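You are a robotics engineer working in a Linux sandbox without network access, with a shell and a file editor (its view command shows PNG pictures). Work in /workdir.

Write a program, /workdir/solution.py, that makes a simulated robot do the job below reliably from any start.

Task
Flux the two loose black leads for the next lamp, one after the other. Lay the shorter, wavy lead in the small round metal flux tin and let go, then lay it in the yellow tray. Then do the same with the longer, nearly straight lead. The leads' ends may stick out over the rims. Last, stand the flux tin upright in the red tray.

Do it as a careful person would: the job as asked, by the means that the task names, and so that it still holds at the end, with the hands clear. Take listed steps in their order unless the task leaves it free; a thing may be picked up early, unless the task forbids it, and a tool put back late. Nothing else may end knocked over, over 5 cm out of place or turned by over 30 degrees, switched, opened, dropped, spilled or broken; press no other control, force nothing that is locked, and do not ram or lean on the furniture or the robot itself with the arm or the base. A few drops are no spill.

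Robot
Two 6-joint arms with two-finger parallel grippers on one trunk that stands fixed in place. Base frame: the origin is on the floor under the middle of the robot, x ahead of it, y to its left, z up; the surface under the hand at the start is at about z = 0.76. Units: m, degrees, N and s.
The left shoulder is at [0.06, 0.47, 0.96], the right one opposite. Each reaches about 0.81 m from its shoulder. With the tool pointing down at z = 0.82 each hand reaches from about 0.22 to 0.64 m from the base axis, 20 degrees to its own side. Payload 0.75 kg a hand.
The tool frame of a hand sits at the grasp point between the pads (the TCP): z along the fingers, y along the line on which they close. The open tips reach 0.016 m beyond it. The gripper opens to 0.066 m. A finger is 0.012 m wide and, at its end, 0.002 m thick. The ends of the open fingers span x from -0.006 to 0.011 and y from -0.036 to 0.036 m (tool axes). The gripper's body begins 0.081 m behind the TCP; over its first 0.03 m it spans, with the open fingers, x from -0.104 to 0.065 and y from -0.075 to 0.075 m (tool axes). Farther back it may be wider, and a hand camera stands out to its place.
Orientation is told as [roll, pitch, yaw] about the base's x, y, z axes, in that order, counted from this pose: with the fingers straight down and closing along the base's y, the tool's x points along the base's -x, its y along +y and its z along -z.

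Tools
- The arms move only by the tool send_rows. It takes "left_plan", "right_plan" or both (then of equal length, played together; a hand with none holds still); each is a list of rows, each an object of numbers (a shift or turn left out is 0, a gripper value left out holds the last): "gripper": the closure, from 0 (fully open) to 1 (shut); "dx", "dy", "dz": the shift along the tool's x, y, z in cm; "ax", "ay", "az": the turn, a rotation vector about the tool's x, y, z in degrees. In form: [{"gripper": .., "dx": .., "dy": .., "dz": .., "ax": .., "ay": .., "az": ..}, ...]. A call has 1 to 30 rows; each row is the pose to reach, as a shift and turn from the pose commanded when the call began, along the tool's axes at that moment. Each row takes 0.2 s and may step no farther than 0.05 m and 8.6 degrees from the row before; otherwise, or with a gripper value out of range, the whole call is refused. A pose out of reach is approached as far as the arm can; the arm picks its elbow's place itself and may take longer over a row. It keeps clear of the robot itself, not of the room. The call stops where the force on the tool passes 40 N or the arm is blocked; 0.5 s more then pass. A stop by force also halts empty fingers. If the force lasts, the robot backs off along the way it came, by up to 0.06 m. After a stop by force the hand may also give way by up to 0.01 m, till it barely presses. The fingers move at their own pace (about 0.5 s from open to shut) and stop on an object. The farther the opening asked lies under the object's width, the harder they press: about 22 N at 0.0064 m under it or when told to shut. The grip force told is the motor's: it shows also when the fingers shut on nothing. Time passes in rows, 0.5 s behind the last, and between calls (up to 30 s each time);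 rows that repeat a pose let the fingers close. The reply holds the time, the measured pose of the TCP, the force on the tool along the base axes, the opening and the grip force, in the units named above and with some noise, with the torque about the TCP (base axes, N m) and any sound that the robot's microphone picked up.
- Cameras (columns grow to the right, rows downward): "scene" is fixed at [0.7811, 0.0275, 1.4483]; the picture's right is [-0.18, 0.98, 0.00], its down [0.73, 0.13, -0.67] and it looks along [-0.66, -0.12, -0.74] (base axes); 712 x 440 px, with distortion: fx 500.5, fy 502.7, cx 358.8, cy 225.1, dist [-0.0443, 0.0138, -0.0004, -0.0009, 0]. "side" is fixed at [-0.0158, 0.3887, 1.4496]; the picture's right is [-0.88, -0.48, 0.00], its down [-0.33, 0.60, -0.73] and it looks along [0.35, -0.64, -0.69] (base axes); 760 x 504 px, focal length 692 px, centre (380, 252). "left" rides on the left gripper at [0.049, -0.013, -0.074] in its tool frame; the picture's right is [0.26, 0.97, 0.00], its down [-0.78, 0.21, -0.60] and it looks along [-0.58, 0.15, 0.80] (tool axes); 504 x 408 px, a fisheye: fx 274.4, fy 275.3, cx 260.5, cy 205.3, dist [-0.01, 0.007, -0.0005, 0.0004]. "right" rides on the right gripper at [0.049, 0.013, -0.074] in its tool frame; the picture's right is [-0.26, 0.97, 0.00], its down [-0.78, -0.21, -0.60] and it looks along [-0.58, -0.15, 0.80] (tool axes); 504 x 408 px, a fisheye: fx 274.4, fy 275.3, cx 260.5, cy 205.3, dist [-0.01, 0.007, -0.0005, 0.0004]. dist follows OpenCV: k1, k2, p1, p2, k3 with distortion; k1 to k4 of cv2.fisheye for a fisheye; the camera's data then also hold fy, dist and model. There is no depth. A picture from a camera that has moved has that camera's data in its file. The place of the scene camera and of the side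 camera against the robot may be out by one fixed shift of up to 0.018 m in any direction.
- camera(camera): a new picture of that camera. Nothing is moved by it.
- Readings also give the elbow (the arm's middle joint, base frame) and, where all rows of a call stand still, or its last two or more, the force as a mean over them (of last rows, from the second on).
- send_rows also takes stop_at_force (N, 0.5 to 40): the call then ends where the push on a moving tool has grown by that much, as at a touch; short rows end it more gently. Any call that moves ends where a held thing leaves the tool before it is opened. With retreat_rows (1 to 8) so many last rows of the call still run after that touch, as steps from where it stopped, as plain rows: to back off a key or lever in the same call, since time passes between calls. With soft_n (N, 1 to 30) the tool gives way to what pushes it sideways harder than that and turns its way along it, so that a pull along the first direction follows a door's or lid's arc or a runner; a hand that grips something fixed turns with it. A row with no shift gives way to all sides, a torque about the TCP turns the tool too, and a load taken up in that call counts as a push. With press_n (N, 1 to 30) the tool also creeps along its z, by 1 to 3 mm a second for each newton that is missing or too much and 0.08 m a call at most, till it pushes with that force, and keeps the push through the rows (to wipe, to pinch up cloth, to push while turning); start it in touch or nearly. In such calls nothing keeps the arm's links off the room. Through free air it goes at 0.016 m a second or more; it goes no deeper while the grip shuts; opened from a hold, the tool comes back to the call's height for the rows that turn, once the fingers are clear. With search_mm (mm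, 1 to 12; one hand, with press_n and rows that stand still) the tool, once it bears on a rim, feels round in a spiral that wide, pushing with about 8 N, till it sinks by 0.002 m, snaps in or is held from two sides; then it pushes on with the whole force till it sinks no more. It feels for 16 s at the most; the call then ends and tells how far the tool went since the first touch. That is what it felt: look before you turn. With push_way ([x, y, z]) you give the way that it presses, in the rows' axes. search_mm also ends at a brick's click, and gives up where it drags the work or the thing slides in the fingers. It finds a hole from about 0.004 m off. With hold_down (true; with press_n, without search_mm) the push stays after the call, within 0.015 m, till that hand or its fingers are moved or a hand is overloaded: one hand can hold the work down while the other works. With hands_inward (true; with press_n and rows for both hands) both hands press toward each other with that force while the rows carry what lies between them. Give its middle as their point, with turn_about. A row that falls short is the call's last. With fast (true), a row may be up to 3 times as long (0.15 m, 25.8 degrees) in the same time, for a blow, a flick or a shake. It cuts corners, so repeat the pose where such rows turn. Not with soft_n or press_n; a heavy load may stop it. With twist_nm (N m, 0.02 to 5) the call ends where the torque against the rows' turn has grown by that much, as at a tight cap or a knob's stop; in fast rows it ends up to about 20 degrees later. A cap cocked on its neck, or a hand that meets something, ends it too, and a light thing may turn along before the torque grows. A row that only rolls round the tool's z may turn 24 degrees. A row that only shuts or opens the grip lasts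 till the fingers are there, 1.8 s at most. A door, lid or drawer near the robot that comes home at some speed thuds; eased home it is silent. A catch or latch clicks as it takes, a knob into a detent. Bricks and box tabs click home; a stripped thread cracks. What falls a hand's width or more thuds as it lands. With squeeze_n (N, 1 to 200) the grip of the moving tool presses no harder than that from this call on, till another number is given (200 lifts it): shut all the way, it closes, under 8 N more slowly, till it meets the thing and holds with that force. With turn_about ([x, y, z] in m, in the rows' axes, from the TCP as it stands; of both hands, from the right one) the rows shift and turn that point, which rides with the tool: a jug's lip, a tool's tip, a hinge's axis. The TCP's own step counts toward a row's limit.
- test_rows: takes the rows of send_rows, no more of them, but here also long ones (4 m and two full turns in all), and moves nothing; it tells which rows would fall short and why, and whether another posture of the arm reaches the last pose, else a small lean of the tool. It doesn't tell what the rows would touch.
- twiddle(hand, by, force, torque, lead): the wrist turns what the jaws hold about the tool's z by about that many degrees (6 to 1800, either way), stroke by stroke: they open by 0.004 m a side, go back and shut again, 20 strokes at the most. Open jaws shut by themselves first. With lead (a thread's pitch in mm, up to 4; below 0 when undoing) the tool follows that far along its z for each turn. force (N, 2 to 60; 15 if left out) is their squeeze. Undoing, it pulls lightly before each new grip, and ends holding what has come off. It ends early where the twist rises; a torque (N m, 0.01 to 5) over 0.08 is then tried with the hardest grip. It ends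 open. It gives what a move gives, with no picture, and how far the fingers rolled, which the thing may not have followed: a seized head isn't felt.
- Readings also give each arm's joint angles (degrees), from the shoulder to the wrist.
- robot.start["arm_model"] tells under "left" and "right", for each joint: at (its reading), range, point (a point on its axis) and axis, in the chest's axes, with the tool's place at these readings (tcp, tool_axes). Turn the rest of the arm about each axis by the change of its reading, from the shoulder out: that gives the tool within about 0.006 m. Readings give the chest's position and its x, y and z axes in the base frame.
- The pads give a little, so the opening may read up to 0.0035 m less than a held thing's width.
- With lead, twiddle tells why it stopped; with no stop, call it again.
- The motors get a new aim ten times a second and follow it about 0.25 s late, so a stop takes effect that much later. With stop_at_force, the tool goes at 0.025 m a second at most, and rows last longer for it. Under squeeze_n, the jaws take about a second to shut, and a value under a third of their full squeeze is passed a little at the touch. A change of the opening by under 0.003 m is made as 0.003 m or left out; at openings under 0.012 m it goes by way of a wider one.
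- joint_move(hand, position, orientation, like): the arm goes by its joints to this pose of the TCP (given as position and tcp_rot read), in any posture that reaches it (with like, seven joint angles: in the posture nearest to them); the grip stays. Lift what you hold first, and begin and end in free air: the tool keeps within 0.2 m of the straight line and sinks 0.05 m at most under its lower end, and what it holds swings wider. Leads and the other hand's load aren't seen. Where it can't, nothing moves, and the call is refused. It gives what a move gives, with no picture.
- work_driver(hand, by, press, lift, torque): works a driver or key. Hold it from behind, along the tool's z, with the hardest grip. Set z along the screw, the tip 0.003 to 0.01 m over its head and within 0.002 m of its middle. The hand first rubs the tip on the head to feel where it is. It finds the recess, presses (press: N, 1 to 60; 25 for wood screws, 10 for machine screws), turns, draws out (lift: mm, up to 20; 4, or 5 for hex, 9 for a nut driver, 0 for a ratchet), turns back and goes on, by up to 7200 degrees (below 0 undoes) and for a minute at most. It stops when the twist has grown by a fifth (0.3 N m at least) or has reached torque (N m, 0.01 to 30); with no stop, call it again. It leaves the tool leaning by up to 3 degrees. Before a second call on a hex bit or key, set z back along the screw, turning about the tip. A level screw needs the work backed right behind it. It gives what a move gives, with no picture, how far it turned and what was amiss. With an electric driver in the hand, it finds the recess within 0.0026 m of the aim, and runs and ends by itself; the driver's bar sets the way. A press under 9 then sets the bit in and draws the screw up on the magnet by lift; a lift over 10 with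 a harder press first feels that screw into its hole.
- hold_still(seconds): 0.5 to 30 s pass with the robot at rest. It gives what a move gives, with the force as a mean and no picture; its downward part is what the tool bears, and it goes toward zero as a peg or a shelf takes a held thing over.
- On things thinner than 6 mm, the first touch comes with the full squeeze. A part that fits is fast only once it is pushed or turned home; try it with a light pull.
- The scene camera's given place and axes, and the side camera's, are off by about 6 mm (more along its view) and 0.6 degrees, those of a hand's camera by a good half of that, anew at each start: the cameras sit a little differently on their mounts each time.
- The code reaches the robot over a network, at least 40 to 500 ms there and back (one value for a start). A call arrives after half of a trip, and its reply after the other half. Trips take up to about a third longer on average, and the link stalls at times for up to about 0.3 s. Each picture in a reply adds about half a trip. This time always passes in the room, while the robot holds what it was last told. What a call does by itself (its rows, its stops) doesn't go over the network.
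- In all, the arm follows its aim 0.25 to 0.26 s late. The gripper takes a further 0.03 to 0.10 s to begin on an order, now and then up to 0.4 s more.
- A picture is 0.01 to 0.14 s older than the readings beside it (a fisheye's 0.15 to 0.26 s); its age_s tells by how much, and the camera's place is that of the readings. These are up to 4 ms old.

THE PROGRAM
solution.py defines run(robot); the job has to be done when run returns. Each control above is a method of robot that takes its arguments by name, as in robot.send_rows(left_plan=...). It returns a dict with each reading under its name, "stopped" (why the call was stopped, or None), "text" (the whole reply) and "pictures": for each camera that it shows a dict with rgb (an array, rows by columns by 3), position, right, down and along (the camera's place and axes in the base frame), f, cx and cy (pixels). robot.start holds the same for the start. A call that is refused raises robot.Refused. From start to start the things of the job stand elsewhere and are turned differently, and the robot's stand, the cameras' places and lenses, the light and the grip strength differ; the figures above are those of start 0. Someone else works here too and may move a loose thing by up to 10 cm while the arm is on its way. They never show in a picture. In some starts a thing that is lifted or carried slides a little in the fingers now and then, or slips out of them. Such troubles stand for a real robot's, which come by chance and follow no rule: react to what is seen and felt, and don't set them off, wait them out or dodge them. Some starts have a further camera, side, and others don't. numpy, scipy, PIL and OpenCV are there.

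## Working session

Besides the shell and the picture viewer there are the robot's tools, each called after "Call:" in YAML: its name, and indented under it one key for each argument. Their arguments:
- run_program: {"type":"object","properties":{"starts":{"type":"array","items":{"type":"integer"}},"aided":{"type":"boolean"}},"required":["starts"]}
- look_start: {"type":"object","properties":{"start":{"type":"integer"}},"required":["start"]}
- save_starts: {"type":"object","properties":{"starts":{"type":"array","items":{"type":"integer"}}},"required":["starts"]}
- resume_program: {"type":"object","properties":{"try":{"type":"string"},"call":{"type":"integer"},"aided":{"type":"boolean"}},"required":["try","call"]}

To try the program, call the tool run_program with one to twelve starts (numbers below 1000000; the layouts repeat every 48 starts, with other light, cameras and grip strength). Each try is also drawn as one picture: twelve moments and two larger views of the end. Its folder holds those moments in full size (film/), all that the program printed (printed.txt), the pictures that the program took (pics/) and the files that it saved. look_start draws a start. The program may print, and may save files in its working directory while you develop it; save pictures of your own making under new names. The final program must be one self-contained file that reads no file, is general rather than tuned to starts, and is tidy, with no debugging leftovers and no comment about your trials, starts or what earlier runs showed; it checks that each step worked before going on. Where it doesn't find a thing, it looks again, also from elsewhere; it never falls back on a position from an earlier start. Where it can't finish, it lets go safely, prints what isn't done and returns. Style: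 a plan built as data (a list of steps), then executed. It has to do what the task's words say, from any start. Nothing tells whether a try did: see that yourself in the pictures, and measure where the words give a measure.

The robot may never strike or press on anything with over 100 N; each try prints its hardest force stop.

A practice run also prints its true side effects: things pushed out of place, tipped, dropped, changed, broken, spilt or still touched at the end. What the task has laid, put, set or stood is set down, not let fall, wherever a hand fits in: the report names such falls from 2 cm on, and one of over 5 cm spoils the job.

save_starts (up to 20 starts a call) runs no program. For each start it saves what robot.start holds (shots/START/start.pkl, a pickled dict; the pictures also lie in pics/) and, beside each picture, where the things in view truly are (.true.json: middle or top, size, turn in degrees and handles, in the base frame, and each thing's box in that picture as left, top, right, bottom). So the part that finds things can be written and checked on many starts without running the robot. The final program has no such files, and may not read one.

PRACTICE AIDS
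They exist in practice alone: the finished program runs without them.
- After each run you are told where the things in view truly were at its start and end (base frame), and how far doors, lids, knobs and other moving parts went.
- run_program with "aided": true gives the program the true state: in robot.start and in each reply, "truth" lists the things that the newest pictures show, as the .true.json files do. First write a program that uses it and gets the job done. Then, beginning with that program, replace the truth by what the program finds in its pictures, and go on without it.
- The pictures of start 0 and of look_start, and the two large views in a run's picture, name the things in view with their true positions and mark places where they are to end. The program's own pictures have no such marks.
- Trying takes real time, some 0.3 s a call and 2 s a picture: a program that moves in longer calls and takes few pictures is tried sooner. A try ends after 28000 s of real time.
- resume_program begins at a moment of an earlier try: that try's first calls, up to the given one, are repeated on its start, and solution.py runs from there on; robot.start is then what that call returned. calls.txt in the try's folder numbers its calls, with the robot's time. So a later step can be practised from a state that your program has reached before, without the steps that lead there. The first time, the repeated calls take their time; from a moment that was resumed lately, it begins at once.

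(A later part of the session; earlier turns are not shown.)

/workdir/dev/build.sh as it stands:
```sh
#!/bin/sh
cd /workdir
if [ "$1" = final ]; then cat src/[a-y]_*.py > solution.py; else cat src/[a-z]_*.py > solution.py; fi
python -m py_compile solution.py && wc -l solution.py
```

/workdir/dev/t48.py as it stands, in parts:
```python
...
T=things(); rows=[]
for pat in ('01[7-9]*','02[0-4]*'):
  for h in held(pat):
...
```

```bash
cd /workdir/dev; python audit.py 035; grep -h "follow yellow\|follow red" ../runs/035*/log.txt | cut -c1-70; awk '/STEP the wavy lead into the yellow/{f++} /STEP the straight/{if(f==1)f=5} f==1' ../runs/035_start114/log.txt | grep -v "move \|rise" | cut -c1-200
```

```text
035_start108 w>f: Tl L ok d4 z26(0..52)|w>y: Tl !forced fault! !forced fault in set_do! [v11 y moved 5] v12q0.69 Tl L ok d7 z9(3..15)|s>f: Tr L ok d7 z15(1..28)|s>y: Tl !forced fault! L v27q0.72 Tl L [v33 y moved 6] ok d35 z18(4..32)|f>r: Tr !forced fault! L Tr L ok d4 z15(4..27)|w>y: ok d6 z9(3..15)|s>y: ok d38 z18(4..33)
035_start113 w>f: Tl L ok d3 z26(-1..53)|w>y: Tl !forced fault! !forced fault in set_do! Tl v16q0.73 [v17 y moved 9] L ok d2 z9(3..14)|s>f: Tr L ok d1 z18(8..29)|s>y: Tl !forced fault! L Tl L ok d25 z23(4..42)|f>r: Tr !forced fault! L Tr L ok d3 z15(4..27)|w>y: ok d2 z9(3..15)|s>y: ok d25 z23(4..42)
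035_start114 w>f: Tr L ok d7 z24(0..49)|w>y: Tl !forced fault! !forced fault in set_do! Tl !wavy isn't in fingers! Tl !wavy isn't in fingers! Tl !wavy isn't in fingers! Tl L v33q0.73 ok d7 z10(3..17)|s>f: Tr L ok d9 z16(3..29)|s>y: Tl !forced fault! L Tl L v47q0.63 ok d15 z24(4..43)|f>r: Tr !forced fault! L Tr L ok d3 z15(4..27)|w>y: ok d8 z9(3..16)|s>y: v59q0.73 ok d15 z24(4..43)
035_start115 w>f: Tr L ok d11 z24(0..47)|w>y: Tl !forced fault! !forced fault in set_do! Tl [v17 y moved 7] L [v18 y moved 8] ok d5 z9(3..15)|s>f: Tr L ok d5 z16(3..28)|s>y: Tl !forced fault! L Tl L ok d31 z19(4..33)|f>r: Tr !forced fault! L Tr L ok d4 z15(4..27)|w>y: ok d5 z9(3..15)|s>y: ok d31 z19(4..33)
[128 249.1]   v17 follow yellow tray q0.93 s0.66 (438,51,788.0) rpy[ 0
[250 474.8]   v32 follow yellow tray q0.87 s0.61 (432,44,788.0) rpy[  
[311 573.3]   v42 follow red tray q0.96 s0.51 (467,-165,788.0) rpy[0. 
[134 230.6]   v17 follow yellow tray q0.94 s0.51 (452,63,788.0) rpy[  
[251 430.3]   v32 follow yellow tray q0.90 s0.35 (453,65,788.0) rpy[  
[316 540.6]   v42 follow red tray q0.97 s0.36 (507,-82,788.0) rpy[ 0. 
[179 317.3]   v32 follow yellow tray q0.94 s0.57 (464,98,788.0) rpy[  
[292 505.4]   v46 follow yellow tray q0.93 s0.62 (464,103,788.0) rpy[ 
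[356 605.8]   v56 follow red tray q0.97 s0.49 (460,-76,788.0) rpy[ 0. 
[113 249.6]   v17 follow yellow tray q0.95 s0.73 (521,49,788.0) rpy[0.
[236 495.3]   v33 follow yellow tray q0.94 s0.57 (512,48,788.0) rpy[0.
[302 614.8]   v43 follow red tray q0.96 s0.45 (507,-133,788.0) rpy[ 0.
[ 52 101.7] STEP the wavy lead into the yellow tray
[ 56 107.6]   v09 examine wavy lead q0.96 s1.00 (292,-5,786.4) rpy[44. 16. 99.] d[ 5. -5. -1.] 1.4s TRUE [285.  -8. 784.] yaw 102.0 tilt 0 z [0.76, 0.809]
[ 61 124.8]   v10 examine wavy lead q0.93 s1.00 (284,-10,787.0) rpy[41. 12. 97.] d[-7. -5.  1.] 1.3s TRUE [285.  -8. 784.] yaw 102.0 tilt 0 z [0.76, 0.809]
[ 61 124.8]  take left cost 15.6 (295,-20,790.9) rpy[  0.   0. -76.] open 0.022 grounded False anchor [ -4. -16.  -5.]
[ 63 130.8]   v11 follow wavy lead q0.85 s0.97 (285,-11,786.7) rpy[41. 11. 96.] d[ 0. -1. -0.] 0.1s TRUE [285.  -8. 784.] yaw 102.0 tilt 0 z [0.76, 0.809]
[ 64 132.8]    grip 0.022 -> 0.0219 push 2.6 z 828.3
[ 71 139.8]    sink 12 touch=False tipz=774.6 802.6/5 801.2/4 799.1/5 797.0/4 795.0/5 791.6/5
[ 72 141.3]    grip 0.0 -> 0.0029 push 3.7 z 790.8
[ 74 147.3]  FAILED forced fault
[ 74 147.3]  FAILED forced fault in set_down
[ 79 152.1]    sink 44 touch=True tipz=801.0 821.3/2 821.1/4 819.3/5 818.9/4 818.7/6 817.8/1
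[ 80 153.6]    grip 0.014 -> 0.0139 push 0.9 z 817.6
[ 83 158.1]   v12 examine flux tin q0.92 s1.00 (293,-15,783.0) rpy[-0. -0.  0.] d[-0.  0.  0.] 0.1s TRUE [290. -12. 771.] yaw -106.0 tilt 0 z [0.76, 0.783]
[ 85 162.7]   v13 examine yellow tray q0.95 s0.93 (466,109,788.0) rpy[  0.   0. 166.] d[0. 0. 0.] 0.3s TRUE [463. 107. 774.] yaw 170.0 tilt 0 z [0.76, 0.788]
[ 87 166.6]   v14 examine red tray q0.96 s0.94 (459,-88,788.0) rpy[ 0.  0. 86.] d[0. 0. 0.] 0.2s TRUE [460. -80. 774.] yaw -90.0 tilt 0 z [0.76, 0.788]
[ 91 171.8]   v15 examine wavy lead q0.96 s1.00 (444,108,788.3) rpy[96.  6. 28.] d[  1.   3. -29.] 1.1s TRUE [444. 103. 781.] yaw 23.0 tilt 0 z [0.764, 0.797]
[ 91 171.8]  take left cost 16.6 (440,107,788.5) rpy[  -0.   10. -160.] open 0.022 grounded False anchor [  4. -15.   2.]
[ 93 178.9]   v16 follow wavy lead q0.96 s1.00 (441,99,788.3) rpy[96.  6. 27.] d[-3. -9.  0.] 0.1s TRUE [444. 103. 781.] yaw 23.0 tilt 0 z [0.764, 0.797]
[ 94 180.8]    grip 0.022 -> 0.0217 push 4.6 z 828.0
[101 188.1]    sink 10 touch=False tipz=772.2 798.3/5 796.6/6 794.8/6 792.2/6 790.5/6 788.3/6
[102 189.6]    grip 0.0 -> 0.0 push 5.1 z 786.4
[102 189.6]    thin 0.0
[102 189.6]  FAILED the wavy lead isn't in the fingers
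[103 191.2]    grip 0.014 -> 0.014 push 3.3 z 786.0
[106 195.9]   v17 examine flux tin q0.94 s1.00 (294,-14,783.0) rpy[-0. -0.  0.] d[0. 0. 0.] 0.1s TRUE [290. -12. 771.] yaw -106.0 tilt 0 z [0.76, 0.783]
[108 200.5]   v18 examine yellow tray q0.93 s0.92 (466,106,788.0) rpy[  0.   0. 166.] d[0. 0. 0.] 0.2s TRUE [463. 107. 774.] yaw 170.0 tilt 0 z [0.76, 0.788]
[110 204.4]   v19 examine red tray q0.94 s0.97 (457,-88,788.0) rpy[ 0.  0. 86.] d[0. 2. 0.] 0.2s TRUE [460. -80. 774.] yaw -90.0 tilt 0 z [0.76, 0.788]
[114 210.8]   v20 examine wavy lead q0.97 s1.00 (444,106,789.9) rpy[95.  3. 28.] d[4. 6. 4.] 1.1s TRUE [444. 103. 781.] yaw 23.0 tilt 0 z [0.764, 0.797]
[114 210.8]  take left cost 19.9 (448,107,789.0) rpy[  -6.   20. -157.] open 0.022 grounded False anchor [ 14. -15.   1.]
[116 218.5]   v21 follow wavy lead q0.97 s1.00 (440,97,789.8) rpy[95.  3. 26.] d[-5. -9. -0.] 0.1s TRUE [444. 103. 781.] yaw 23.0 tilt 0 z [0.764, 0.797]
[117 220.5]    grip 0.022 -> 0.0215 push 4.1 z 826.5
[122 225.8]    sink 7 touch=False tipz=774.1 796.4/4 794.9/5 791.9/5 788.6/4
[123 227.4]    grip 0.0 -> 0.0 push 4.8 z 788.3
[123 227.4]    thin 0.0
[123 227.4]  FAILED the wavy lead isn't in the fingers
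[124 228.9]    grip 0.014 -> 0.014 push 2.0 z 787.8
[127 233.7]   v22 examine flux tin q0.93 s1.00 (294,-14,783.0) rpy[-0. -0.  0.] d[-0.  0.  0.] 0.1s TRUE [290. -12. 771.] yaw -106.0 tilt 0 z [0.76, 0.783]
[129 237.9]   v23 examine yellow tray q0.97 s0.92 (466,107,788.0) rpy[  0.   0. 166.] d[0. 0. 0.] 0.2s TRUE [463. 107. 774.] yaw 170.0 tilt 0 z [0.76, 0.788]
[131 241.8]   v24 examine red tray q0.94 s0.96 (457,-84,788.0) rpy[ 0.  0. 86.] d[0. 0. 0.] 0.2s TRUE [460. -80. 774.] yaw -90.0 tilt 0 z [0.76, 0.788]
[135 247.6]   v25 examine wavy lead q0.96 s1.00 (444,107,785.5) rpy[105.   8.  30.] d[ 7.  8. -4.] 1.1s TRUE [444. 104. 780.] yaw 23.0 tilt 0 z [0.763, 0.797]
[135 247.6]  take left cost 20.8 (433,106,783.0) rpy[  17.    0. -161.] open 0.022 grounded True anchor [ -4. -19.   5.]
[137 255.8]   v26 follow wavy lead q0.83 s1.00 (439,105,785.5) rpy[105.   8.  31.] d[-5. -2. -0.] 0.1s TRUE [444. 104. 780.] yaw 23.0 tilt 0 z [0.763, 0.797]
[138 257.7]    grip 0.022 -> 0.0219 push 5.0 z 819.9
[148 267.6]    sink 21 touch=True tipz=766.5 792.0/5 790.2/6 788.2/5 785.7/6 783.4/5 782.8/6 782.8/8 782.7/12 782.7/7
[149 269.1]    grip 0.01 -> 0.0093 push 3.9 z 781.0
[152 272.0]    sink 6 touch=True tipz=764.4 781.0/4 780.9/6 780.8/8 780.7/4
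[153 273.5]    grip 0.0 -> 0.0 push 4.3 z 780.5
[153 273.5]    thin 0.0
[153 273.5]  FAILED the wavy lead isn't in the fingers
[154 275.1]    grip 0.014 -> 0.0137 push 5.9 z 781.4
[157 279.8]   v27 examine flux tin q0.93 s1.00 (293,-14,783.0) rpy[-0. -0.  0.] d[-0. -0.  0.] 0.1s TRUE [290. -12. 771.] yaw -106.0 tilt 0 z [0.76, 0.783]
[159 284.6]   v28 examine yellow tray q0.95 s0.91 (466,104,788.0) rpy[  0.   0. 168.] d[0. 0. 0.] 0.3s TRUE [464. 105. 774.] yaw 172.0 tilt 0 z [0.76, 0.788]
[161 288.6]   v29 examine red tray q0.93 s0.97 (457,-85,788.0) rpy[ 0.  0. 86.] d[0. 0. 0.] 0.3s TRUE [460. -80. 774.] yaw -90.0 tilt 0 z [0.76, 0.788]
[165 295.0]   v30 examine wavy lead q0.97 s1.00 (444,104,779.5) rpy[105.  11.  30.] d[ 6. -2. -3.] 1.3s TRUE [445. 102. 780.] yaw 24.0 tilt 0 z [0.763, 0.796]
[165 295.0]  take left cost 15.8 (450,108,782.6) rpy[  -0.   10. -158.] open 0.022 grounded False anchor [ 16. -10.   3.]
[167 302.5]   v31 follow wavy lead q0.96 s1.00 (443,99,779.4) rpy[105.  10.  29.] d[-1. -5. -0.] 0.1s TRUE [445. 102. 780.] yaw 24.0 tilt 0 z [0.763, 0.796]
[168 304.5]    grip 0.022 -> 0.0215 push 4.8 z 822.2
[175 311.9]    sink 11 touch=False tipz=766.8 793.3/5 791.2/4 789.0/4 787.1/5 784.9/5 782.8/5
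[176 313.5]    grip 0.0 -> 0.0028 push 4.4 z 782.6
[179 317.3]   v32 follow yellow tray q0.94 s0.57 (464,98,788.0) rpy[  0.   0. 168.] d[0. 0. 0.] 0.2s TRUE [464. 106. 774.] yaw 172.0 tilt 0 z [0.76, 0.788]
[179 317.3]  lay cost 13.5 (468,100,782.1) rpy[  -2.   11. -169.] open 0.022 thing (462,97,778.8) rpy[107.   9.  20.] width 0.0028
[185 325.4]    sink 6 touch=False tipz=767.0 789.4/5 787.9/6 785.6/4 784.3/4 782.9/6
[186 326.9]    grip 0.022 -> 0.0218 push 5.5 z 782.4
[191 332.3]   v33 examine wavy lead q0.73 s1.00 (463,103,772.4) rpy[145.  -2.  18.] d[ 2.  5. -7.] 1.3s TRUE [462.  99. 770.] yaw 6.0 tilt 0 z [0.763, 0.777]
[191 332.3]  result True
```

```bash
cd /workdir; sh dev/build.sh
```

```text
1531 solution.py
```

Call:
run_program:
  starts: [108,116,117,118,119,120,121,122]
  aided: true

```text
start 108: the program ran to its end; ended at 376 s after 200 calls; force stops 0; side effects: none; picture: runs/036_start108/film.png
truly, at the start (base frame, m): threaded housing wire middle [0.232, 0.082, 0.765], turned -92.0 degrees; flux tin middle [0.311, -0.052, 0.771], turned 116.0 degrees; yellow parts tray middle [0.443, 0.049, 0.774], turned -89.0 degrees; connector lead middle [0.312, -0.201, 0.762], turned -75.0 degrees; red scrap tray middle [0.469, -0.163, 0.774], turned -174.0 degrees; tester switch middle [0.542, -0.26, 0.786], turned to -11.0 degrees (shut -11.0, open 11.0); board offcut middle [0.281, 0.213, 0.761], turned -124.0 degrees; board offcut middle [0.272, 0.231, 0.761], turned -96.0 degrees; board offcut middle [0.249, 0.249, 0.761], turned 173.0 degrees; tester clamp arm middle [0.674, -0.2, 0.876], turned to 105.0 degrees (shut 0.0, open 105.0); fan rotor middle [0.5, -0.46, 0.844], turned to 0.1 degrees (shut 0.0, open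 360.0); long-nose pliers middle [0.474, 0.227, 0.766], turned -90.0 degrees; fan switch middle [0.454, -0.42, 0.776], turned to -11.0 degrees (shut -11.0, open 11.0); long-nose pliers handle middle [0.44, 0.235, 0.766], turned to 0.0 degrees (shut 14.0, open 0.0); fume extractor fan middle [0.5, -0.46, 0.837], turned -90.0 degrees; wire stripper handle middle [0.297, 0.311, 0.765], turned to -0.0 degrees (shut 38.0, open 0.0)
truly, at the end (base frame, m): threaded housing wire middle [0.439, 0.041, 0.774], turned 59.0 degrees; flux tin middle [0.468, -0.16, 0.775], turned 138.0 degrees; yellow parts tray middle [0.443, 0.049, 0.774], turned -89.0 degrees; connector lead middle [0.43, 0.061, 0.781], turned -41.0 degrees; red scrap tray middle [0.47, -0.163, 0.774], turned -174.0 degrees; wire stripper handle middle [0.297, 0.311, 0.765], turned to -0.0 degrees (shut 38.0, open 0.0); board offcut middle [0.273, 0.327, 0.761], turned -176.0 degrees; soldering iron middle [0.426, 0.55, 0.861], turned 52.0 degrees; wire stripper middle [0.362, 0.312, 0.764], turned -88.0 degrees; led strip middle [0.262, 0.439, 0.764], turned -88.0 degrees; led strip middle [0.278, 0.452, 0.766], turned -90.0 degrees; led strip middle [0.252, 0.44, 0.763], turned 94.0 degrees; led strip middle [0.319, 0.469, 0.765], turned 106.0 degrees; board offcut middle [0.249, 0.249, 0.761], turned 173.0 degrees; bag of black screws middle [0.424, 0.285, 0.773]; led strip middle [0.303, 0.478, 0.763], turned 89.0 degrees
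truly, parts that move: tester switch turns from -11 (shut) to 11 (open) degrees: -11 at the start, -11 to -11 on the way, -11 at the end; tester clamp arm turns from 0 (shut) to 105 (open) degrees: 105 at the start, 105 to 105 on the way, 105 at the end; fan rotor turns from 0 (shut) to 360 (open) degrees: 0.1 at the start, 0.1 to 0.1 on the way, 0.1 at the end; fan switch turns from -11 (shut) to 11 (open) degrees: -11 at the start, -11 to -11 on the way, -11 at the end; long-nose pliers handle turns from 14 (shut) to 0 (open) degrees: 0 at the start, 0 to 0 on the way, 0 at the end; wire stripper handle turns from 38 (shut) to 0 (open) degrees: -0 at the start, -0 to -0 on the way, -0 at the end; solder reel turns from 0 (shut) to 360 (open) degrees: -0 at the start, -0 to -0 on the way, -0 at the end
All done.
calls 200 pics 41 t 376.0 real 496

start 116: the program ran to its end; ended at 376 s after 203 calls; force stops 0; side effects: none; picture: runs/036_start116/film.png
truly, at the start (base frame, m): threaded housing wire middle [0.325, 0.122, 0.765], turned 81.0 degrees; flux tin middle [0.297, -0.03, 0.771], turned -132.0 degrees; yellow parts tray middle [0.436, 0.085, 0.774], turned -94.0 degrees; connector lead middle [0.364, -0.237, 0.762], turned 175.0 degrees; red scrap tray middle [0.46, -0.08, 0.774], turned -90.0 degrees; board offcut middle [0.281, 0.213, 0.761], turned -124.0 degrees; board offcut middle [0.272, 0.231, 0.761], turned -96.0 degrees; long-nose pliers middle [0.474, 0.227, 0.766], turned -90.0 degrees; long-nose pliers handle middle [0.44, 0.235, 0.766], turned to 0.0 degrees (shut 14.0, open 0.0); insulation scrap middle [0.292, 0.262, 0.761], turned -122.0 degrees; board offcut middle [0.249, 0.249, 0.761], turned 173.0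 degrees; bag of black screws middle [0.424, 0.285, 0.773]; insulation scrap middle [0.252, 0.277, 0.761], turned -144.0 degrees; wire stripper middle [0.362, 0.312, 0.764], turned -88.0 degrees; wire stripper handle middle [0.297, 0.311, 0.765], turned to -0.0 degrees (shut 38.0, open 0.0); board offcut middle [0.273, 0.327, 0.761], turned -176.0 degrees
truly, at the end (base frame, m): threaded housing wire middle [0.446, 0.08, 0.771], turned -118.0 degrees; flux tin middle [0.46, -0.071, 0.775], turned -157.0 degrees; yellow parts tray middle [0.435, 0.079, 0.774], turned -94.0 degrees; connector lead middle [0.423, 0.059, 0.784], turned -111.0 degrees; red scrap tray middle [0.462, -0.077, 0.774], turned -90.0 degrees; wire stripper handle middle [0.297, 0.311, 0.765], turned to -0.0 degrees (shut 38.0, open 0.0); board offcut middle [0.273, 0.327, 0.761], turned -176.0 degrees; soldering iron middle [0.426, 0.55, 0.861], turned 52.0 degrees; wire stripper middle [0.362, 0.312, 0.764], turned -88.0 degrees; led strip middle [0.262, 0.439, 0.764], turned -88.0 degrees; led strip middle [0.278, 0.452, 0.766], turned -90.0 degrees; insulation scrap middle [0.292, 0.262, 0.761], turned -122.0 degrees; led strip middle [0.252, 0.44, 0.763], turned 94.0 degrees; led strip middle [0.319, 0.469, 0.765], turned 106.0 degrees; board offcut middle [0.249, 0.249, 0.761], turned 173.0 degrees; led strip middle [0.303, 0.478, 0.763], turned 89.0 degrees
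truly, parts that move: long-nose pliers handle turns from 14 (shut) to 0 (open) degrees: 0 at the start, 0 to 0 on the way, 0 at the end; wire stripper handle turns from 38 (shut) to 0 (open) degrees: -0 at the start, -0 to -0 on the way, -0 at the end; solder reel turns from 0 (shut) to 360 (open) degrees: -0 at the start, -0 to -0 on the way, -0 at the end; tester switch turns from -11 (shut) to 11 (open) degrees: -11 at the start, -11 to -11 on the way, -11 at the end; fan rotor turns from 0 (shut) to 360 (open) degrees: 0.1 at the start, 0.1 to 0.1 on the way, 0.1 at the end; fan switch turns from -11 (shut) to 11 (open) degrees: -11 at the start, -11 to -11 on the way, -11 at the end; tester clamp arm turns from 0 (shut) to 105 (open) degrees: 105 at the start, 105 to 105 on the way, 105 at the end
All done.
calls 203 pics 41 t 376.0 real 501

start 117: the program ran to its end; ended at 458 s after 213 calls; force stops 0; side effects: none; picture: runs/036_start117/film.png
truly, at the start (base frame, m): threaded housing wire middle [0.328, 0.054, 0.765], turned 79.0 degrees; flux tin middle [0.327, -0.109, 0.771], turned 6.0 degrees; yellow parts tray middle [0.446, 0.046, 0.774], turned -24.0 degrees; connector lead middle [0.303, -0.281, 0.762], turned 133.0 degrees; red scrap tray middle [0.51, -0.13, 0.774], turned -90.0 degrees; board offcut middle [0.331, 0.163, 0.761], turned -124.0 degrees; board offcut middle [0.322, 0.181, 0.761], turned -96.0 degrees; board offcut middle [0.299, 0.199, 0.761], turned 173.0 degrees; wire stripper handle middle [0.347, 0.261, 0.765], turned to -0.0 degrees (shut 38.0, open 0.0); long-nose pliers handle middle [0.49, 0.185, 0.766], turned to 0.0 degrees (shut 14.0, open 0.0); wire stripper middle [0.412, 0.262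, 0.764], turned -88.0 degrees; long-nose pliers middle [0.524, 0.177, 0.766], turned -90.0 degrees; bag of black screws middle [0.474, 0.235, 0.773]; tester switch middle [0.592, -0.31, 0.786], turned to -11.0 degrees (shut -11.0, open 11.0); board offcut middle [0.323, 0.277, 0.761], turned -176.0 degrees; bag of nylon washers middle [0.519, 0.276, 0.777]
truly, at the end (base frame, m): threaded housing wire middle [0.499, 0.033, 0.778], turned -1.0 degrees; flux tin middle [0.51, -0.128, 0.775], turned -58.0 degrees; yellow parts tray middle [0.513, 0.038, 0.774], turned -22.0 degrees; connector lead middle [0.489, 0.042, 0.783], turned 167.0 degrees; red scrap tray middle [0.512, -0.128, 0.774], turned -90.0 degrees; led strip middle [0.311, 0.389, 0.764], turned -88.0 degrees; led strip middle [0.328, 0.402, 0.766], turned -90.0 degrees; led strip middle [0.302, 0.39, 0.763], turned 94.0 degrees; led strip middle [0.293, 0.42, 0.761], turned -90.0 degrees; led strip middle [0.337, 0.433, 0.766], turned -90.0 degrees; led strip middle [0.368, 0.419, 0.765], turned 106.0 degrees; board offcut middle [0.323, 0.277, 0.761], turned -176.0 degrees; led strip middle [0.353, 0.429, 0.763], turned 89.0 degrees; wire stripper handle middle [0.347, 0.261, 0.765], turned to -0.0 degrees (shut 38.0, open 0.0); led strip middle [0.366, 0.431, 0.761], turned -90.0 degrees; wire stripper middle [0.412, 0.262, 0.764], turned -88.0 degrees
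truly, parts that move: wire stripper handle turns from 38 (shut) to 0 (open) degrees: -0 at the start, -0 to -0 on the way, -0 at the end; long-nose pliers handle turns from 14 (shut) to 0 (open) degrees: 0 at the start, 0 to 0 on the way, 0 at the end; tester switch turns from -11 (shut) to 11 (open) degrees: -11 at the start, -11 to -11 on the way, -11 at the end; solder reel turns from 0 (shut) to 360 (open) degrees: -0 at the start, -0 to -0 on the way, -0 at the end; fan switch turns from -11 (shut) to 11 (open) degrees: -11 at the start, -11 to -11 on the way, -11 at the end; fan rotor turns from 0 (shut) to 360 (open) degrees: 0.1 at the start, 0.1 to 0.1 on the way, 0.1 at the end; tester clamp arm turns from 0 (shut) to 105 (open) degrees: 105 at the start, 105 to 105 on the way, 105 at the end
All done.
calls 213 pics 43 t 457.5 real 603

start 118: the program ran to its end; ended at 407 s after 234 calls; force stops 0; side effects: none; picture: runs/036_start118/film.png
truly, at the start (base frame, m): threaded housing wire middle [0.369, 0.071, 0.765], turned -54.0 degrees; flux tin middle [0.321, -0.061, 0.771], turned 12.0 degrees; yellow parts tray middle [0.494, 0.034, 0.774], turned 102.0 degrees; connector lead middle [0.31, -0.303, 0.762], turned 178.0 degrees; red scrap tray middle [0.51, -0.26, 0.774], turned 180.0 degrees; board offcut middle [0.331, 0.163, 0.761], turned -124.0 degrees; board offcut middle [0.322, 0.181, 0.761], turned -96.0 degrees; board offcut middle [0.299, 0.199, 0.761], turned 173.0 degrees; insulation scrap middle [0.342, 0.212, 0.761], turned -122.0 degrees; insulation scrap middle [0.302, 0.227, 0.761], turned -144.0 degrees; wire stripper handle middle [0.347, 0.261, 0.765], turned to -0.0 degrees (shut 38.0,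 open 0.0); long-nose pliers handle middle [0.49, 0.185, 0.766], turned to 0.0 degrees (shut 14.0, open 0.0); long-nose pliers middle [0.524, 0.177, 0.766], turned -90.0 degrees; wire stripper middle [0.412, 0.262, 0.764], turned -88.0 degrees; bag of black screws middle [0.474, 0.235, 0.773]; insulation scrap middle [0.295, 0.27, 0.761], turned -178.0 degrees
truly, at the end (base frame, m): threaded housing wire middle [0.486, 0.038, 0.769], turned -42.0 degrees; flux tin middle [0.513, -0.255, 0.775], turned 44.0 degrees; yellow parts tray middle [0.49, 0.035, 0.774], turned 102.0 degrees; connector lead middle [0.502, 0.051, 0.782], turned 77.0 degrees; red scrap tray middle [0.511, -0.26, 0.774], turned 180.0 degrees; led strip middle [0.312, 0.389, 0.764], turned -88.0 degrees; led strip middle [0.302, 0.39, 0.763], turned 94.0 degrees; led strip middle [0.328, 0.402, 0.766], turned -90.0 degrees; soldering iron middle [0.476, 0.5, 0.861], turned 52.0 degrees; led strip middle [0.293, 0.42, 0.761], turned -90.0 degrees; led strip middle [0.337, 0.433, 0.766], turned -90.0 degrees; led strip middle [0.328, 0.428, 0.762], turned -91.0 degrees; board offcut middle [0.323, 0.277, 0.761], turned -176.0 degrees; led strip middle [0.368, 0.419, 0.765], turned 106.0 degrees; led strip middle [0.353, 0.428, 0.763], turned 89.0 degrees; wire stripper handle middle [0.347, 0.261, 0.765], turned to -0.0 degrees (shut 38.0, open 0.0)
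truly, parts that move: wire stripper handle turns from 38 (shut) to 0 (open) degrees: -0 at the start, -0 to -0 on the way, -0 at the end; long-nose pliers handle turns from 14 (shut) to 0 (open) degrees: 0 at the start, 0 to 0 on the way, 0 at the end; solder reel turns from 0 (shut) to 360 (open) degrees: -0 at the start, -0 to -0 on the way, -0 at the end; tester switch turns from -11 (shut) to 11 (open) degrees: -11 at the start, -11 to -11 on the way, -11 at the end; fan switch turns from -11 (shut) to 11 (open) degrees: -11 at the start, -11 to -11 on the way, -11 at the end; tester clamp arm turns from 0 (shut) to 105 (open) degrees: 105 at the start, 105 to 105 on the way, 105 at the end; fan rotor turns from 0 (shut) to 360 (open) degrees: 0.1 at the start, 0.1 to 0.1 on the way, 0.1 at the end
All done.
calls 234 pics 44 t 406.9 real 543

start 119: the program ran to its end; ended at 333 s after 181 calls; force stops 0; side effects: none; picture: runs/036_start119/film.png
truly, at the start (base frame, m): threaded housing wire middle [0.302, 0.011, 0.765], turned 97.0 degrees; flux tin middle [0.314, -0.201, 0.771], turned 171.0 degrees; yellow parts tray middle [0.4, 0.043, 0.774], turned -174.0 degrees; connector lead middle [0.249, -0.201, 0.762], turned 110.0 degrees; red scrap tray middle [0.443, -0.097, 0.774], turned -7.0 degrees; board offcut middle [0.281, 0.163, 0.761], turned -124.0 degrees; board offcut middle [0.272, 0.181, 0.761], turned -96.0 degrees; long-nose pliers handle middle [0.44, 0.185, 0.766], turned to 0.0 degrees (shut 14.0, open 0.0); long-nose pliers middle [0.474, 0.177, 0.766], turned -90.0 degrees; board offcut middle [0.249, 0.199, 0.761], turned 173.0 degrees; bag of black screws middle [0.424, 0.235, 0.773]; wire stripper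 middle [0.362, 0.262, 0.764], turned -88.0 degrees; wire stripper handle middle [0.297, 0.261, 0.765], turned to -0.0 degrees (shut 38.0, open 0.0); board offcut middle [0.273, 0.277, 0.761], turned -176.0 degrees; tester switch middle [0.542, -0.31, 0.786], turned to -11.0 degrees (shut -11.0, open 11.0); bag of nylon washers middle [0.469, 0.276, 0.777]
truly, at the end (base frame, m): threaded housing wire middle [0.397, 0.037, 0.769], turned 157.0 degrees; flux tin middle [0.43, -0.189, 0.775], turned -156.0 degrees; yellow parts tray middle [0.397, 0.04, 0.774], turned -172.0 degrees; connector lead middle [0.421, 0.05, 0.779], turned 27.0 degrees; red scrap tray middle [0.43, -0.194, 0.774], turned -7.0 degrees; soldering iron middle [0.426, 0.5, 0.861], turned 52.0 degrees; led strip middle [0.278, 0.402, 0.766], turned -90.0 degrees; led strip middle [0.262, 0.389, 0.764], turned -88.0 degrees; led strip middle [0.252, 0.39, 0.763], turned 94.0 degrees; led strip middle [0.318, 0.419, 0.765], turned 106.0 degrees; led strip middle [0.287, 0.433, 0.766], turned -90.0 degrees; led strip middle [0.303, 0.428, 0.763], turned 89.0 degrees; led strip middle [0.278, 0.428, 0.762], turned -91.0 degrees; board offcut middle [0.273, 0.277, 0.761], turned -176.0 degrees; wire stripper handle middle [0.297, 0.261, 0.765], turned to -0.0 degrees (shut 38.0, open 0.0); led strip middle [0.316, 0.431, 0.761], turned -90.0 degrees
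truly, parts that move: long-nose pliers handle turns from 14 (shut) to 0 (open) degrees: 0 at the start, 0 to 0 on the way, 0 at the end; wire stripper handle turns from 38 (shut) to 0 (open) degrees: -0 at the start, -0 to -0 on the way, -0 at the end; tester switch turns from -11 (shut) to 11 (open) degrees: -11 at the start, -11 to -11 on the way, -11 at the end; solder reel turns from 0 (shut) to 360 (open) degrees: -0 at the start, -0 to -0 on the way, -0 at the end
All done.
calls 181 pics 35 t 333.1 real 458

start 120: the program ran to its end; ended at 344 s after 199 calls; force stops 0; side effects: none; picture: runs/036_start120/film.png
truly, at the start (base frame, m): threaded housing wire middle [0.298, 0.095, 0.763], turned -167.0 degrees; flux tin middle [0.324, -0.037, 0.771], turned 162.0 degrees; yellow parts tray middle [0.464, 0.089, 0.774], turned -79.0 degrees; connector lead middle [0.292, -0.287, 0.762], turned 139.0 degrees; red scrap tray middle [0.489, -0.148, 0.774], turned 109.0 degrees; board offcut middle [0.331, 0.213, 0.761], turned -124.0 degrees; board offcut middle [0.322, 0.231, 0.761], turned -96.0 degrees; board offcut middle [0.299, 0.249, 0.761], turned 173.0 degrees; insulation scrap middle [0.342, 0.262, 0.761], turned -122.0 degrees; long-nose pliers middle [0.524, 0.227, 0.766], turned -90.0 degrees; insulation scrap middle [0.302, 0.277, 0.761], turned -144.0 degrees; long-nose pliers handle middle [0.49, 0.235, 0.766], turned to 0.0 degrees (shut 14.0, open 0.0); wire stripper handle middle [0.347, 0.311, 0.765], turned to -0.0 degrees (shut 38.0, open 0.0); bag of black screws middle [0.474, 0.285, 0.773]; wire stripper middle [0.412, 0.312, 0.764], turned -88.0 degrees; insulation scrap middle [0.295, 0.32, 0.761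], turned -178.0 degrees
truly, at the end (base frame, m): threaded housing wire middle [0.47, 0.09, 0.769], turned -107.0 degrees; flux tin middle [0.488, -0.145, 0.775], turned 169.0 degrees; yellow parts tray middle [0.464, 0.089, 0.774], turned -79.0 degrees; connector lead middle [0.447, 0.098, 0.78], turned 152.0 degrees; red scrap tray middle [0.491, -0.147, 0.774], turned 109.0 degrees; board offcut middle [0.323, 0.327, 0.761], turned -176.0 degrees; wire stripper handle middle [0.347, 0.311, 0.765], turned to -0.0 degrees (shut 38.0, open 0.0); led strip middle [0.312, 0.439, 0.764], turned -88.0 degrees; led strip middle [0.302, 0.44, 0.763], turned 94.0 degrees; led strip middle [0.328, 0.452, 0.766], turned -90.0 degrees; board offcut middle [0.299, 0.249, 0.761], turned 173.0 degrees; led strip middle [0.293, 0.47, 0.761], turned -90.0 degrees; board offcut middle [0.322, 0.231, 0.761], turned -96.0 degrees; led strip middle [0.337, 0.483, 0.766], turned -90.0 degrees; led strip middle [0.369, 0.469, 0.765], turned 106.0 degrees; wire stripper middle [0.412, 0.312, 0.764], turned -88.0 degrees
truly, parts that move: long-nose pliers handle turns from 14 (shut) to 0 (open) degrees: 0 at the start, 0 to 0 on the way, 0 at the end; wire stripper handle turns from 38 (shut) to 0 (open) degrees: -0 at the start, -0 to -0 on the way, -0 at the end; tester switch turns from -11 (shut) to 11 (open) degrees: -11 at the start, -11 to -11 on the way, -11 at the end; solder reel turns from 0 (shut) to 360 (open) degrees: -0 at the start, -0 to -0 on the way, -0 at the end; tester clamp arm turns from 0 (shut) to 105 (open) degrees: 105 at the start, 105 to 105 on the way, 105 at the end; fan switch turns from -11 (shut) to 11 (open) degrees: -11 at the start, -11 to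 -11 on the way, -11 at the end; fan rotor turns from 0 (shut) to 360 (open) degrees: 0.1 at the start, 0.1 to 0.1 on the way, 0.1 at the end
All done.
calls 199 pics 40 t 343.8 real 492

start 121: the program ran to its end; ended at 343 s after 193 calls; force stops 0; side effects: none; picture: runs/036_start121/film.png
truly, at the start (base frame, m): threaded housing wire middle [0.316, 0.087, 0.765], turned -31.0 degrees; flux tin middle [0.292, -0.178, 0.771], turned -92.0 degrees; yellow parts tray middle [0.496, 0.047, 0.774], turned 8.0 degrees; connector lead middle [0.379, -0.272, 0.762], turned 33.0 degrees; red scrap tray middle [0.444, -0.138, 0.774], turned 35.0 degrees; board offcut middle [0.331, 0.163, 0.761], turned -124.0 degrees; board offcut middle [0.322, 0.181, 0.761], turned -96.0 degrees; board offcut middle [0.299, 0.199, 0.761], turned 173.0 degrees; insulation scrap middle [0.342, 0.212, 0.761], turned -122.0 degrees; wire stripper handle middle [0.347, 0.261, 0.765], turned to -0.0 degrees (shut 38.0, open 0.0); tester switch middle [0.592, -0.31, 0.786], turned to -11.0 degrees (shut -11.0, open 11.0); board offcut middle [0.323, 0.277, 0.761], turned -176.0 degrees; wire stripper middle [0.412, 0.262, 0.764], turned -88.0 degrees; long-nose pliers handle middle [0.49, 0.185, 0.766], turned to 0.0 degrees (shut 14.0, open 0.0); long-nose pliers middle [0.524, 0.177, 0.766], turned -90.0 degrees; bag of black screws middle [0.474, 0.235, 0.773]
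truly, at the end (base frame, m): threaded housing wire middle [0.479, 0.052, 0.781], turned 158.0 degrees; flux tin middle [0.491, -0.089, 0.775], turned -148.0 degrees; yellow parts tray middle [0.491, 0.042, 0.774], turned 8.0 degrees; connector lead middle [0.472, 0.044, 0.784], turned 178.0 degrees; red scrap tray middle [0.488, -0.092, 0.774], turned 35.0 degrees; led strip middle [0.312, 0.389, 0.764], turned -88.0 degrees; led strip middle [0.302, 0.39, 0.763], turned 94.0 degrees; led strip middle [0.328, 0.402, 0.766], turned -90.0 degrees; soldering iron middle [0.476, 0.5, 0.861], turned 52.0 degrees; led strip middle [0.293, 0.42, 0.761], turned -90.0 degrees; led strip middle [0.337, 0.433, 0.766], turned -90.0 degrees; led strip middle [0.328, 0.428, 0.762], turned -91.0 degrees; led strip middle [0.368, 0.419, 0.765], turned 106.0 degrees; board offcut middle [0.323, 0.277, 0.761], turned -176.0 degrees; led strip middle [0.353, 0.428, 0.763], turned 89.0 degrees; wire stripper handle middle [0.347, 0.261, 0.765], turned to -0.0 degrees (shut 38.0, open 0.0)
truly, parts that move: wire stripper handle turns from 38 (shut) to 0 (open) degrees: -0 at the start, -0 to -0 on the way, -0 at the end; tester switch turns from -11 (shut) to 11 (open) degrees: -11 at the start, -11 to -11 on the way, -11 at the end; long-nose pliers handle turns from 14 (shut) to 0 (open) degrees: 0 at the start, 0 to 0 on the way, 0 at the end; solder reel turns from 0 (shut) to 360 (open) degrees: -0 at the start, -0 to -0 on the way, -0 at the end; fan switch turns from -11 (shut) to 11 (open) degrees: -11 at the start, -11 to -11 on the way, -11 at the end; fan rotor turns from 0 (shut) to 360 (open) degrees: 0.1 at the start, 0.1 to 0.1 on the way, 0.1 at the end
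All done.
calls 193 pics 39 t 342.9 real 476

start 122: the program ran to its end; ended at 377 s after 204 calls; force stops 0; side effects: none; picture: runs/036_start122/film.png
truly, at the start (base frame, m): threaded housing wire middle [0.351, 0.145, 0.765], turned 122.0 degrees; flux tin middle [0.262, -0.03, 0.771], turned 114.0 degrees; yellow parts tray middle [0.442, 0.093, 0.774], turned -89.0 degrees; connector lead middle [0.231, -0.201, 0.762], turned 125.0 degrees; red scrap tray middle [0.46, -0.08, 0.774], turned -90.0 degrees; board offcut middle [0.281, 0.213, 0.761], turned -124.0 degrees; board offcut middle [0.272, 0.231, 0.761], turned -96.0 degrees; insulation scrap middle [0.292, 0.262, 0.761], turned -122.0 degrees; board offcut middle [0.249, 0.249, 0.761], turned 173.0 degrees; long-nose pliers handle middle [0.44, 0.235, 0.766], turned to 0.0 degrees (shut 14.0, open 0.0); long-nose pliers middle [0.474, 0.227, 0.766], turned -90.0 degrees; insulation scrap middle [0.252, 0.277, 0.761], turned -144.0 degrees; bag of black screws middle [0.424, 0.285, 0.773]; wire stripper middle [0.362, 0.312, 0.764], turned -88.0 degrees; wire stripper handle middle [0.297, 0.311, 0.765], turned to -0.0 degrees (shut 38.0, open 0.0); tester switch middle [0.542, -0.26, 0.786], turned to -11.0 degrees (shut -11.0, open 11.0)
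truly, at the end (base frame, m): threaded housing wire middle [0.449, 0.09, 0.769], turned -117.0 degrees; flux tin middle [0.463, -0.079, 0.775], turned 60.0 degrees; yellow parts tray middle [0.443, 0.09, 0.774], turned -89.0 degrees; connector lead middle [0.436, 0.111, 0.779], turned 125.0 degrees; red scrap tray middle [0.461, -0.078, 0.774], turned -90.0 degrees; wire stripper handle middle [0.297, 0.311, 0.765], turned to -0.0 degrees (shut 38.0, open 0.0); board offcut middle [0.273, 0.327, 0.761], turned -176.0 degrees; wire stripper middle [0.362, 0.312, 0.764], turned -88.0 degrees; led strip middle [0.261, 0.439, 0.764], turned -88.0 degrees; led strip middle [0.278, 0.452, 0.766], turned -90.0 degrees; led strip middle [0.252, 0.44, 0.763], turned 94.0 degrees; led strip middle [0.318, 0.469, 0.765], turned 106.0 degrees; board offcut middle [0.249, 0.249, 0.761], turned 173.0 degrees; led strip middle [0.303, 0.479, 0.763], turned 89.0 degrees; led strip middle [0.287, 0.483, 0.766], turned -90.0 degrees; board offcut middle [0.272, 0.231, 0.761], turned -96.0 degrees
truly, parts that move: long-nose pliers handle turns from 14 (shut) to 0 (open) degrees: 0 at the start, 0 to 0 on the way, 0 at the end; wire stripper handle turns from 38 (shut) to 0 (open) degrees: -0 at the start, -0 to -0 on the way, -0 at the end; tester switch turns from -11 (shut) to 11 (open) degrees: -11 at the start, -11 to -11 on the way, -11 at the end; solder reel turns from 0 (shut) to 360 (open) degrees: -0 at the start, -0 to -0 on the way, -0 at the end; tester clamp arm turns from 0 (shut) to 105 (open) degrees: 105 at the start, 105 to 105 on the way, 105 at the end; fan rotor turns from 0 (shut) to 360 (open) degrees: 0.1 at the start, 0.1 to 0.1 on the way, 0.1 at the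 end; fan switch turns from -11 (shut) to 11 (open) degrees: -11 at the start, -11 to -11 on the way, -11 at the end
All done.
calls 204 pics 40 t 377.0 real 528
```

```bash
cd /workdir/dev; python audit.py 036; grep -h " take " ../runs/036*/log.txt | sed 's/.*anchor//' | tr '\n' ' '; sed -i "s/for pat in ('01\[7-9\]\*','02\[0-4\]\*'):/for pat in (sys.argv[1],):/" t48.py; python t48.py '036*'
```

```text
036_start108 w>f: Tl L ok d3 z25(0..50)|w>y: Tl L ok d9 z14(4..24)|s>f: Tr L ok d7 z15(1..28)|s>y: Tl L ok d18 z21(4..38)|f>r: Tr L ok d4 z15(4..27)|w>y: ok d9 z14(4..24)|s>y: ok d18 z21(4..38)
036_start116 w>f: Tl L ok d4 z27(0..54)|w>y: Tl L [v12 y moved 6] ok d11 z11(4..19)|s>f: Tr L ok d4 z18(7..29)|s>y: Tl L ok d23 z24(4..44)|f>r: Tr L ok d6 z15(4..27)|w>y: ok d11 z11(4..17)|s>y: ok d23 z24(4..44)
036_start117 w>f: [v03 y moved 63] Tl L ok d4 z26(0..53)|w>y: Tr [v12 f moved 9] L [v14 y moved 10] ok d16 z18(3..33)|s>f: Tr L ok d8 z15(2..28)|s>y: Tl [v22 f moved 6] L [v23 y moved 10] ok d24 z23(4..41)|f>r: Tr L ok d2 z15(4..27)|w>y: ok d15 z18(3..33)|s>y: ok d24 z23(4..41)
036_start118 w>f: Tl L ok d6 z23(0..46)|w>y: Tl L ok d5 z9(3..15)|s>f: Tr L Tr L ok d2 z15(3..28)|s>y: Tl L ok d20 z22(4..41)|f>r: Tr L ok d5 z15(4..27)|w>y: ok d5 z9(3..15)|s>y: ok d20 z22(4..41)
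036_start119 w>f: Tr L ok d6 z26(0..52)|w>y: Tr L [v11 r moved 98] ok d3 z9(4..14)|s>f: Tr L ok d8 z18(8..29)|s>y: Tr v17q0.74 L ok d26 z19(4..34)|f>r: Tr L ok d5 z15(4..27)|w>y: ok d3 z9(3..15)|s>y: ok d26 z19(4..34)
036_start120 w>f: Tl L ok d5 z26(0..52)|w>y: Tl L ok d6 z9(3..15)|s>f: Tr L ok d6 z15(2..29)|s>y: Tl L ok d19 z20(4..35)|f>r: Tr L ok d4 z15(4..27)|w>y: ok d6 z9(3..15)|s>y: ok d19 z20(4..35)
036_start121 w>f: [v02 r moved 61] Tr L ok d5 z25(0..51)|w>y: Tr L [v11 y moved 8] ok d17 z21(4..38)|s>f: Tr L ok d10 z18(7..29)|s>y: Tl L ok d19 z24(4..44)|f>r: Tr L ok d4 z15(4..27)|w>y: ok d16 z21(3..38)|s>y: ok d19 z24(4..44)
036_start122 w>f: Tl L ok d4 z26(0..52)|w>y: Tl L ok d6 z9(4..14)|s>f: Tr L ok d7 z18(7..29)|s>y: Tl L ok d22 z19(4..34)|f>r: Tr L ok d2 z15(4..27)|w>y: ok d6 z9(3..15)|s>y: ok d22 z19(4..34)
 [21.  4. -2.]  [  4. -14.  -4.]  [ 9. -1.  3.]  [ 4. -2.  1.]  [-17.  23. -11.]  [ 2. -9. -3.]  [  8. -12.  -4.]  [-7.  4. -3.]  [ 5. -3. -2.]  [  7. -28. -11.]  [ 9. -6. -3.]  [  9. -13.   3.]  [ 9. -1.  3.]  [-9. -2. -3.]  [  7. -28. -11.]  [ 2. -8. -1.]  [  1. -14.  -5.]  [21.  3.  2.]  [-7. -2.  1.]  [9. 2. 5.]  [-17.  23. -11.]  [21.  4. -2.]  [48.  8. -5.]  [33.  3. -4.]  [ 9. -3. -1.]  [ -4.  28. -11.]  [ 2. -8. -1.]  [  5. -12.  -5.]  [15. -1.  1.]  [ 8. -2.  2.]  [-17.  23. -11.]  [22.  7. -1.]  [39. 10. -5.]  [ 9.  4. -3.]  [-8. -0. -5.]  [  4. -28. -11.]  [ 3. -9. -3.]  [  5. -13.  -4.]  [ 9.  0. -3.]  [10. -3. -2.]  [ 14. -25. -11.] wavy lead flux tin 8
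   offset [ 2.  3.  5.  5. 10. 11. 12.] |pitch| [ 0.  0.  0.  0.  2.  7. 10.]
   low true [798. 799. 802. 803. 812. 818. 819.] true-pred [-8. -7. -6. -3.  2.  5.  6.]
   com true [805. 805. 805. 807. 817. 823. 823.] true-pred [-10.  -9.  -6.  -3.   1.   5.   5.]
       036s117v07 [  2.  10. 798. 806. 805. 814.]
       036s122v07 [  5.   0. 802. 809. 805. 812.]
       036s118v07 [  4.   0. 801. 807. 805. 811.]
       036s116v07 [  5.   0. 805. 808. 808. 812.]
       036s120v07 [  6.   0. 802. 805. 806. 809.]
wavy lead yellow tray 8
   offset [ 1.  1.  3.  5. 14. 32. 33.] |pitch| [ 1.  2.  5.  6.  8. 13. 16.]
   low true [799. 799. 800. 802. 808. 815. 816.] true-pred [-14. -14.  -8.  -5.  -3.   1.   3.]
   com true [807. 808. 809. 811. 816. 821. 822.] true-pred [-22. -19.  -8.  -5.  -4.  -1.   1.]
       036s119v10 [ 33.   1. 816. 830. 822. 836.]
       036s121v10 [ 30.  16. 814. 828. 821. 843.]
       036s122v11 [  5.   6. 800. 806. 809. 814.]
       036s118v11 [  9.   2. 799. 804. 807. 814.]
       036s120v11 [  5.   6. 800. 805. 808. 813.]
straight lead flux tin 9
   offset [ 0.  0.  0.  8. 16. 21. 24.] |pitch| [ 1.  1.  2. 12. 14. 22. 22.]
   low true [789. 791. 799. 808. 813. 830. 836.] true-pred [-21. -21. -19.  -9.  -7.  -0.   0.]
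   com true [811. 813. 819. 829. 835. 838. 838.] true-pred [-6. -6. -4. -3. -2.  0.  1.]
       036s118v18 [ 16.  14. 799. 820. 829. 831.]
       036s108v15 [  0. -12. 792. 813. 819. 823.]
       036s117v17 [  0.  12. 789. 809. 816. 820.]
       036s120v15 [  8. -22. 809. 821. 838. 844.]
       036s122v15 [  0. -22. 808. 817. 835. 839.]
straight lead yellow tray 8
   offset [ 0.  0.  0.  2.  8. 18. 18.] |pitch| [ 0.  1.  2.  3.  8. 24. 24.]
   low true [787. 789. 795. 798. 801. 804. 805.] true-pred [-20. -20. -17. -14. -13. -10.  -9.]
   com true [812. 814. 822. 825. 831. 833. 834.] true-pred [-20. -18. -13. -11. -10.  -7.  -5.]
       036s117v22 [ 18.   4. 805. 825. 834. 849.]
       036s121v19 [ 18.  -0. 799. 818. 820. 840.]
       036s118v23 [  0.  -4. 787. 804. 812. 824.]
       036s122v20 [  0.   3. 793. 808. 823. 833.]
       036s108v21 [  4. -24. 801. 815. 831. 841.]
```

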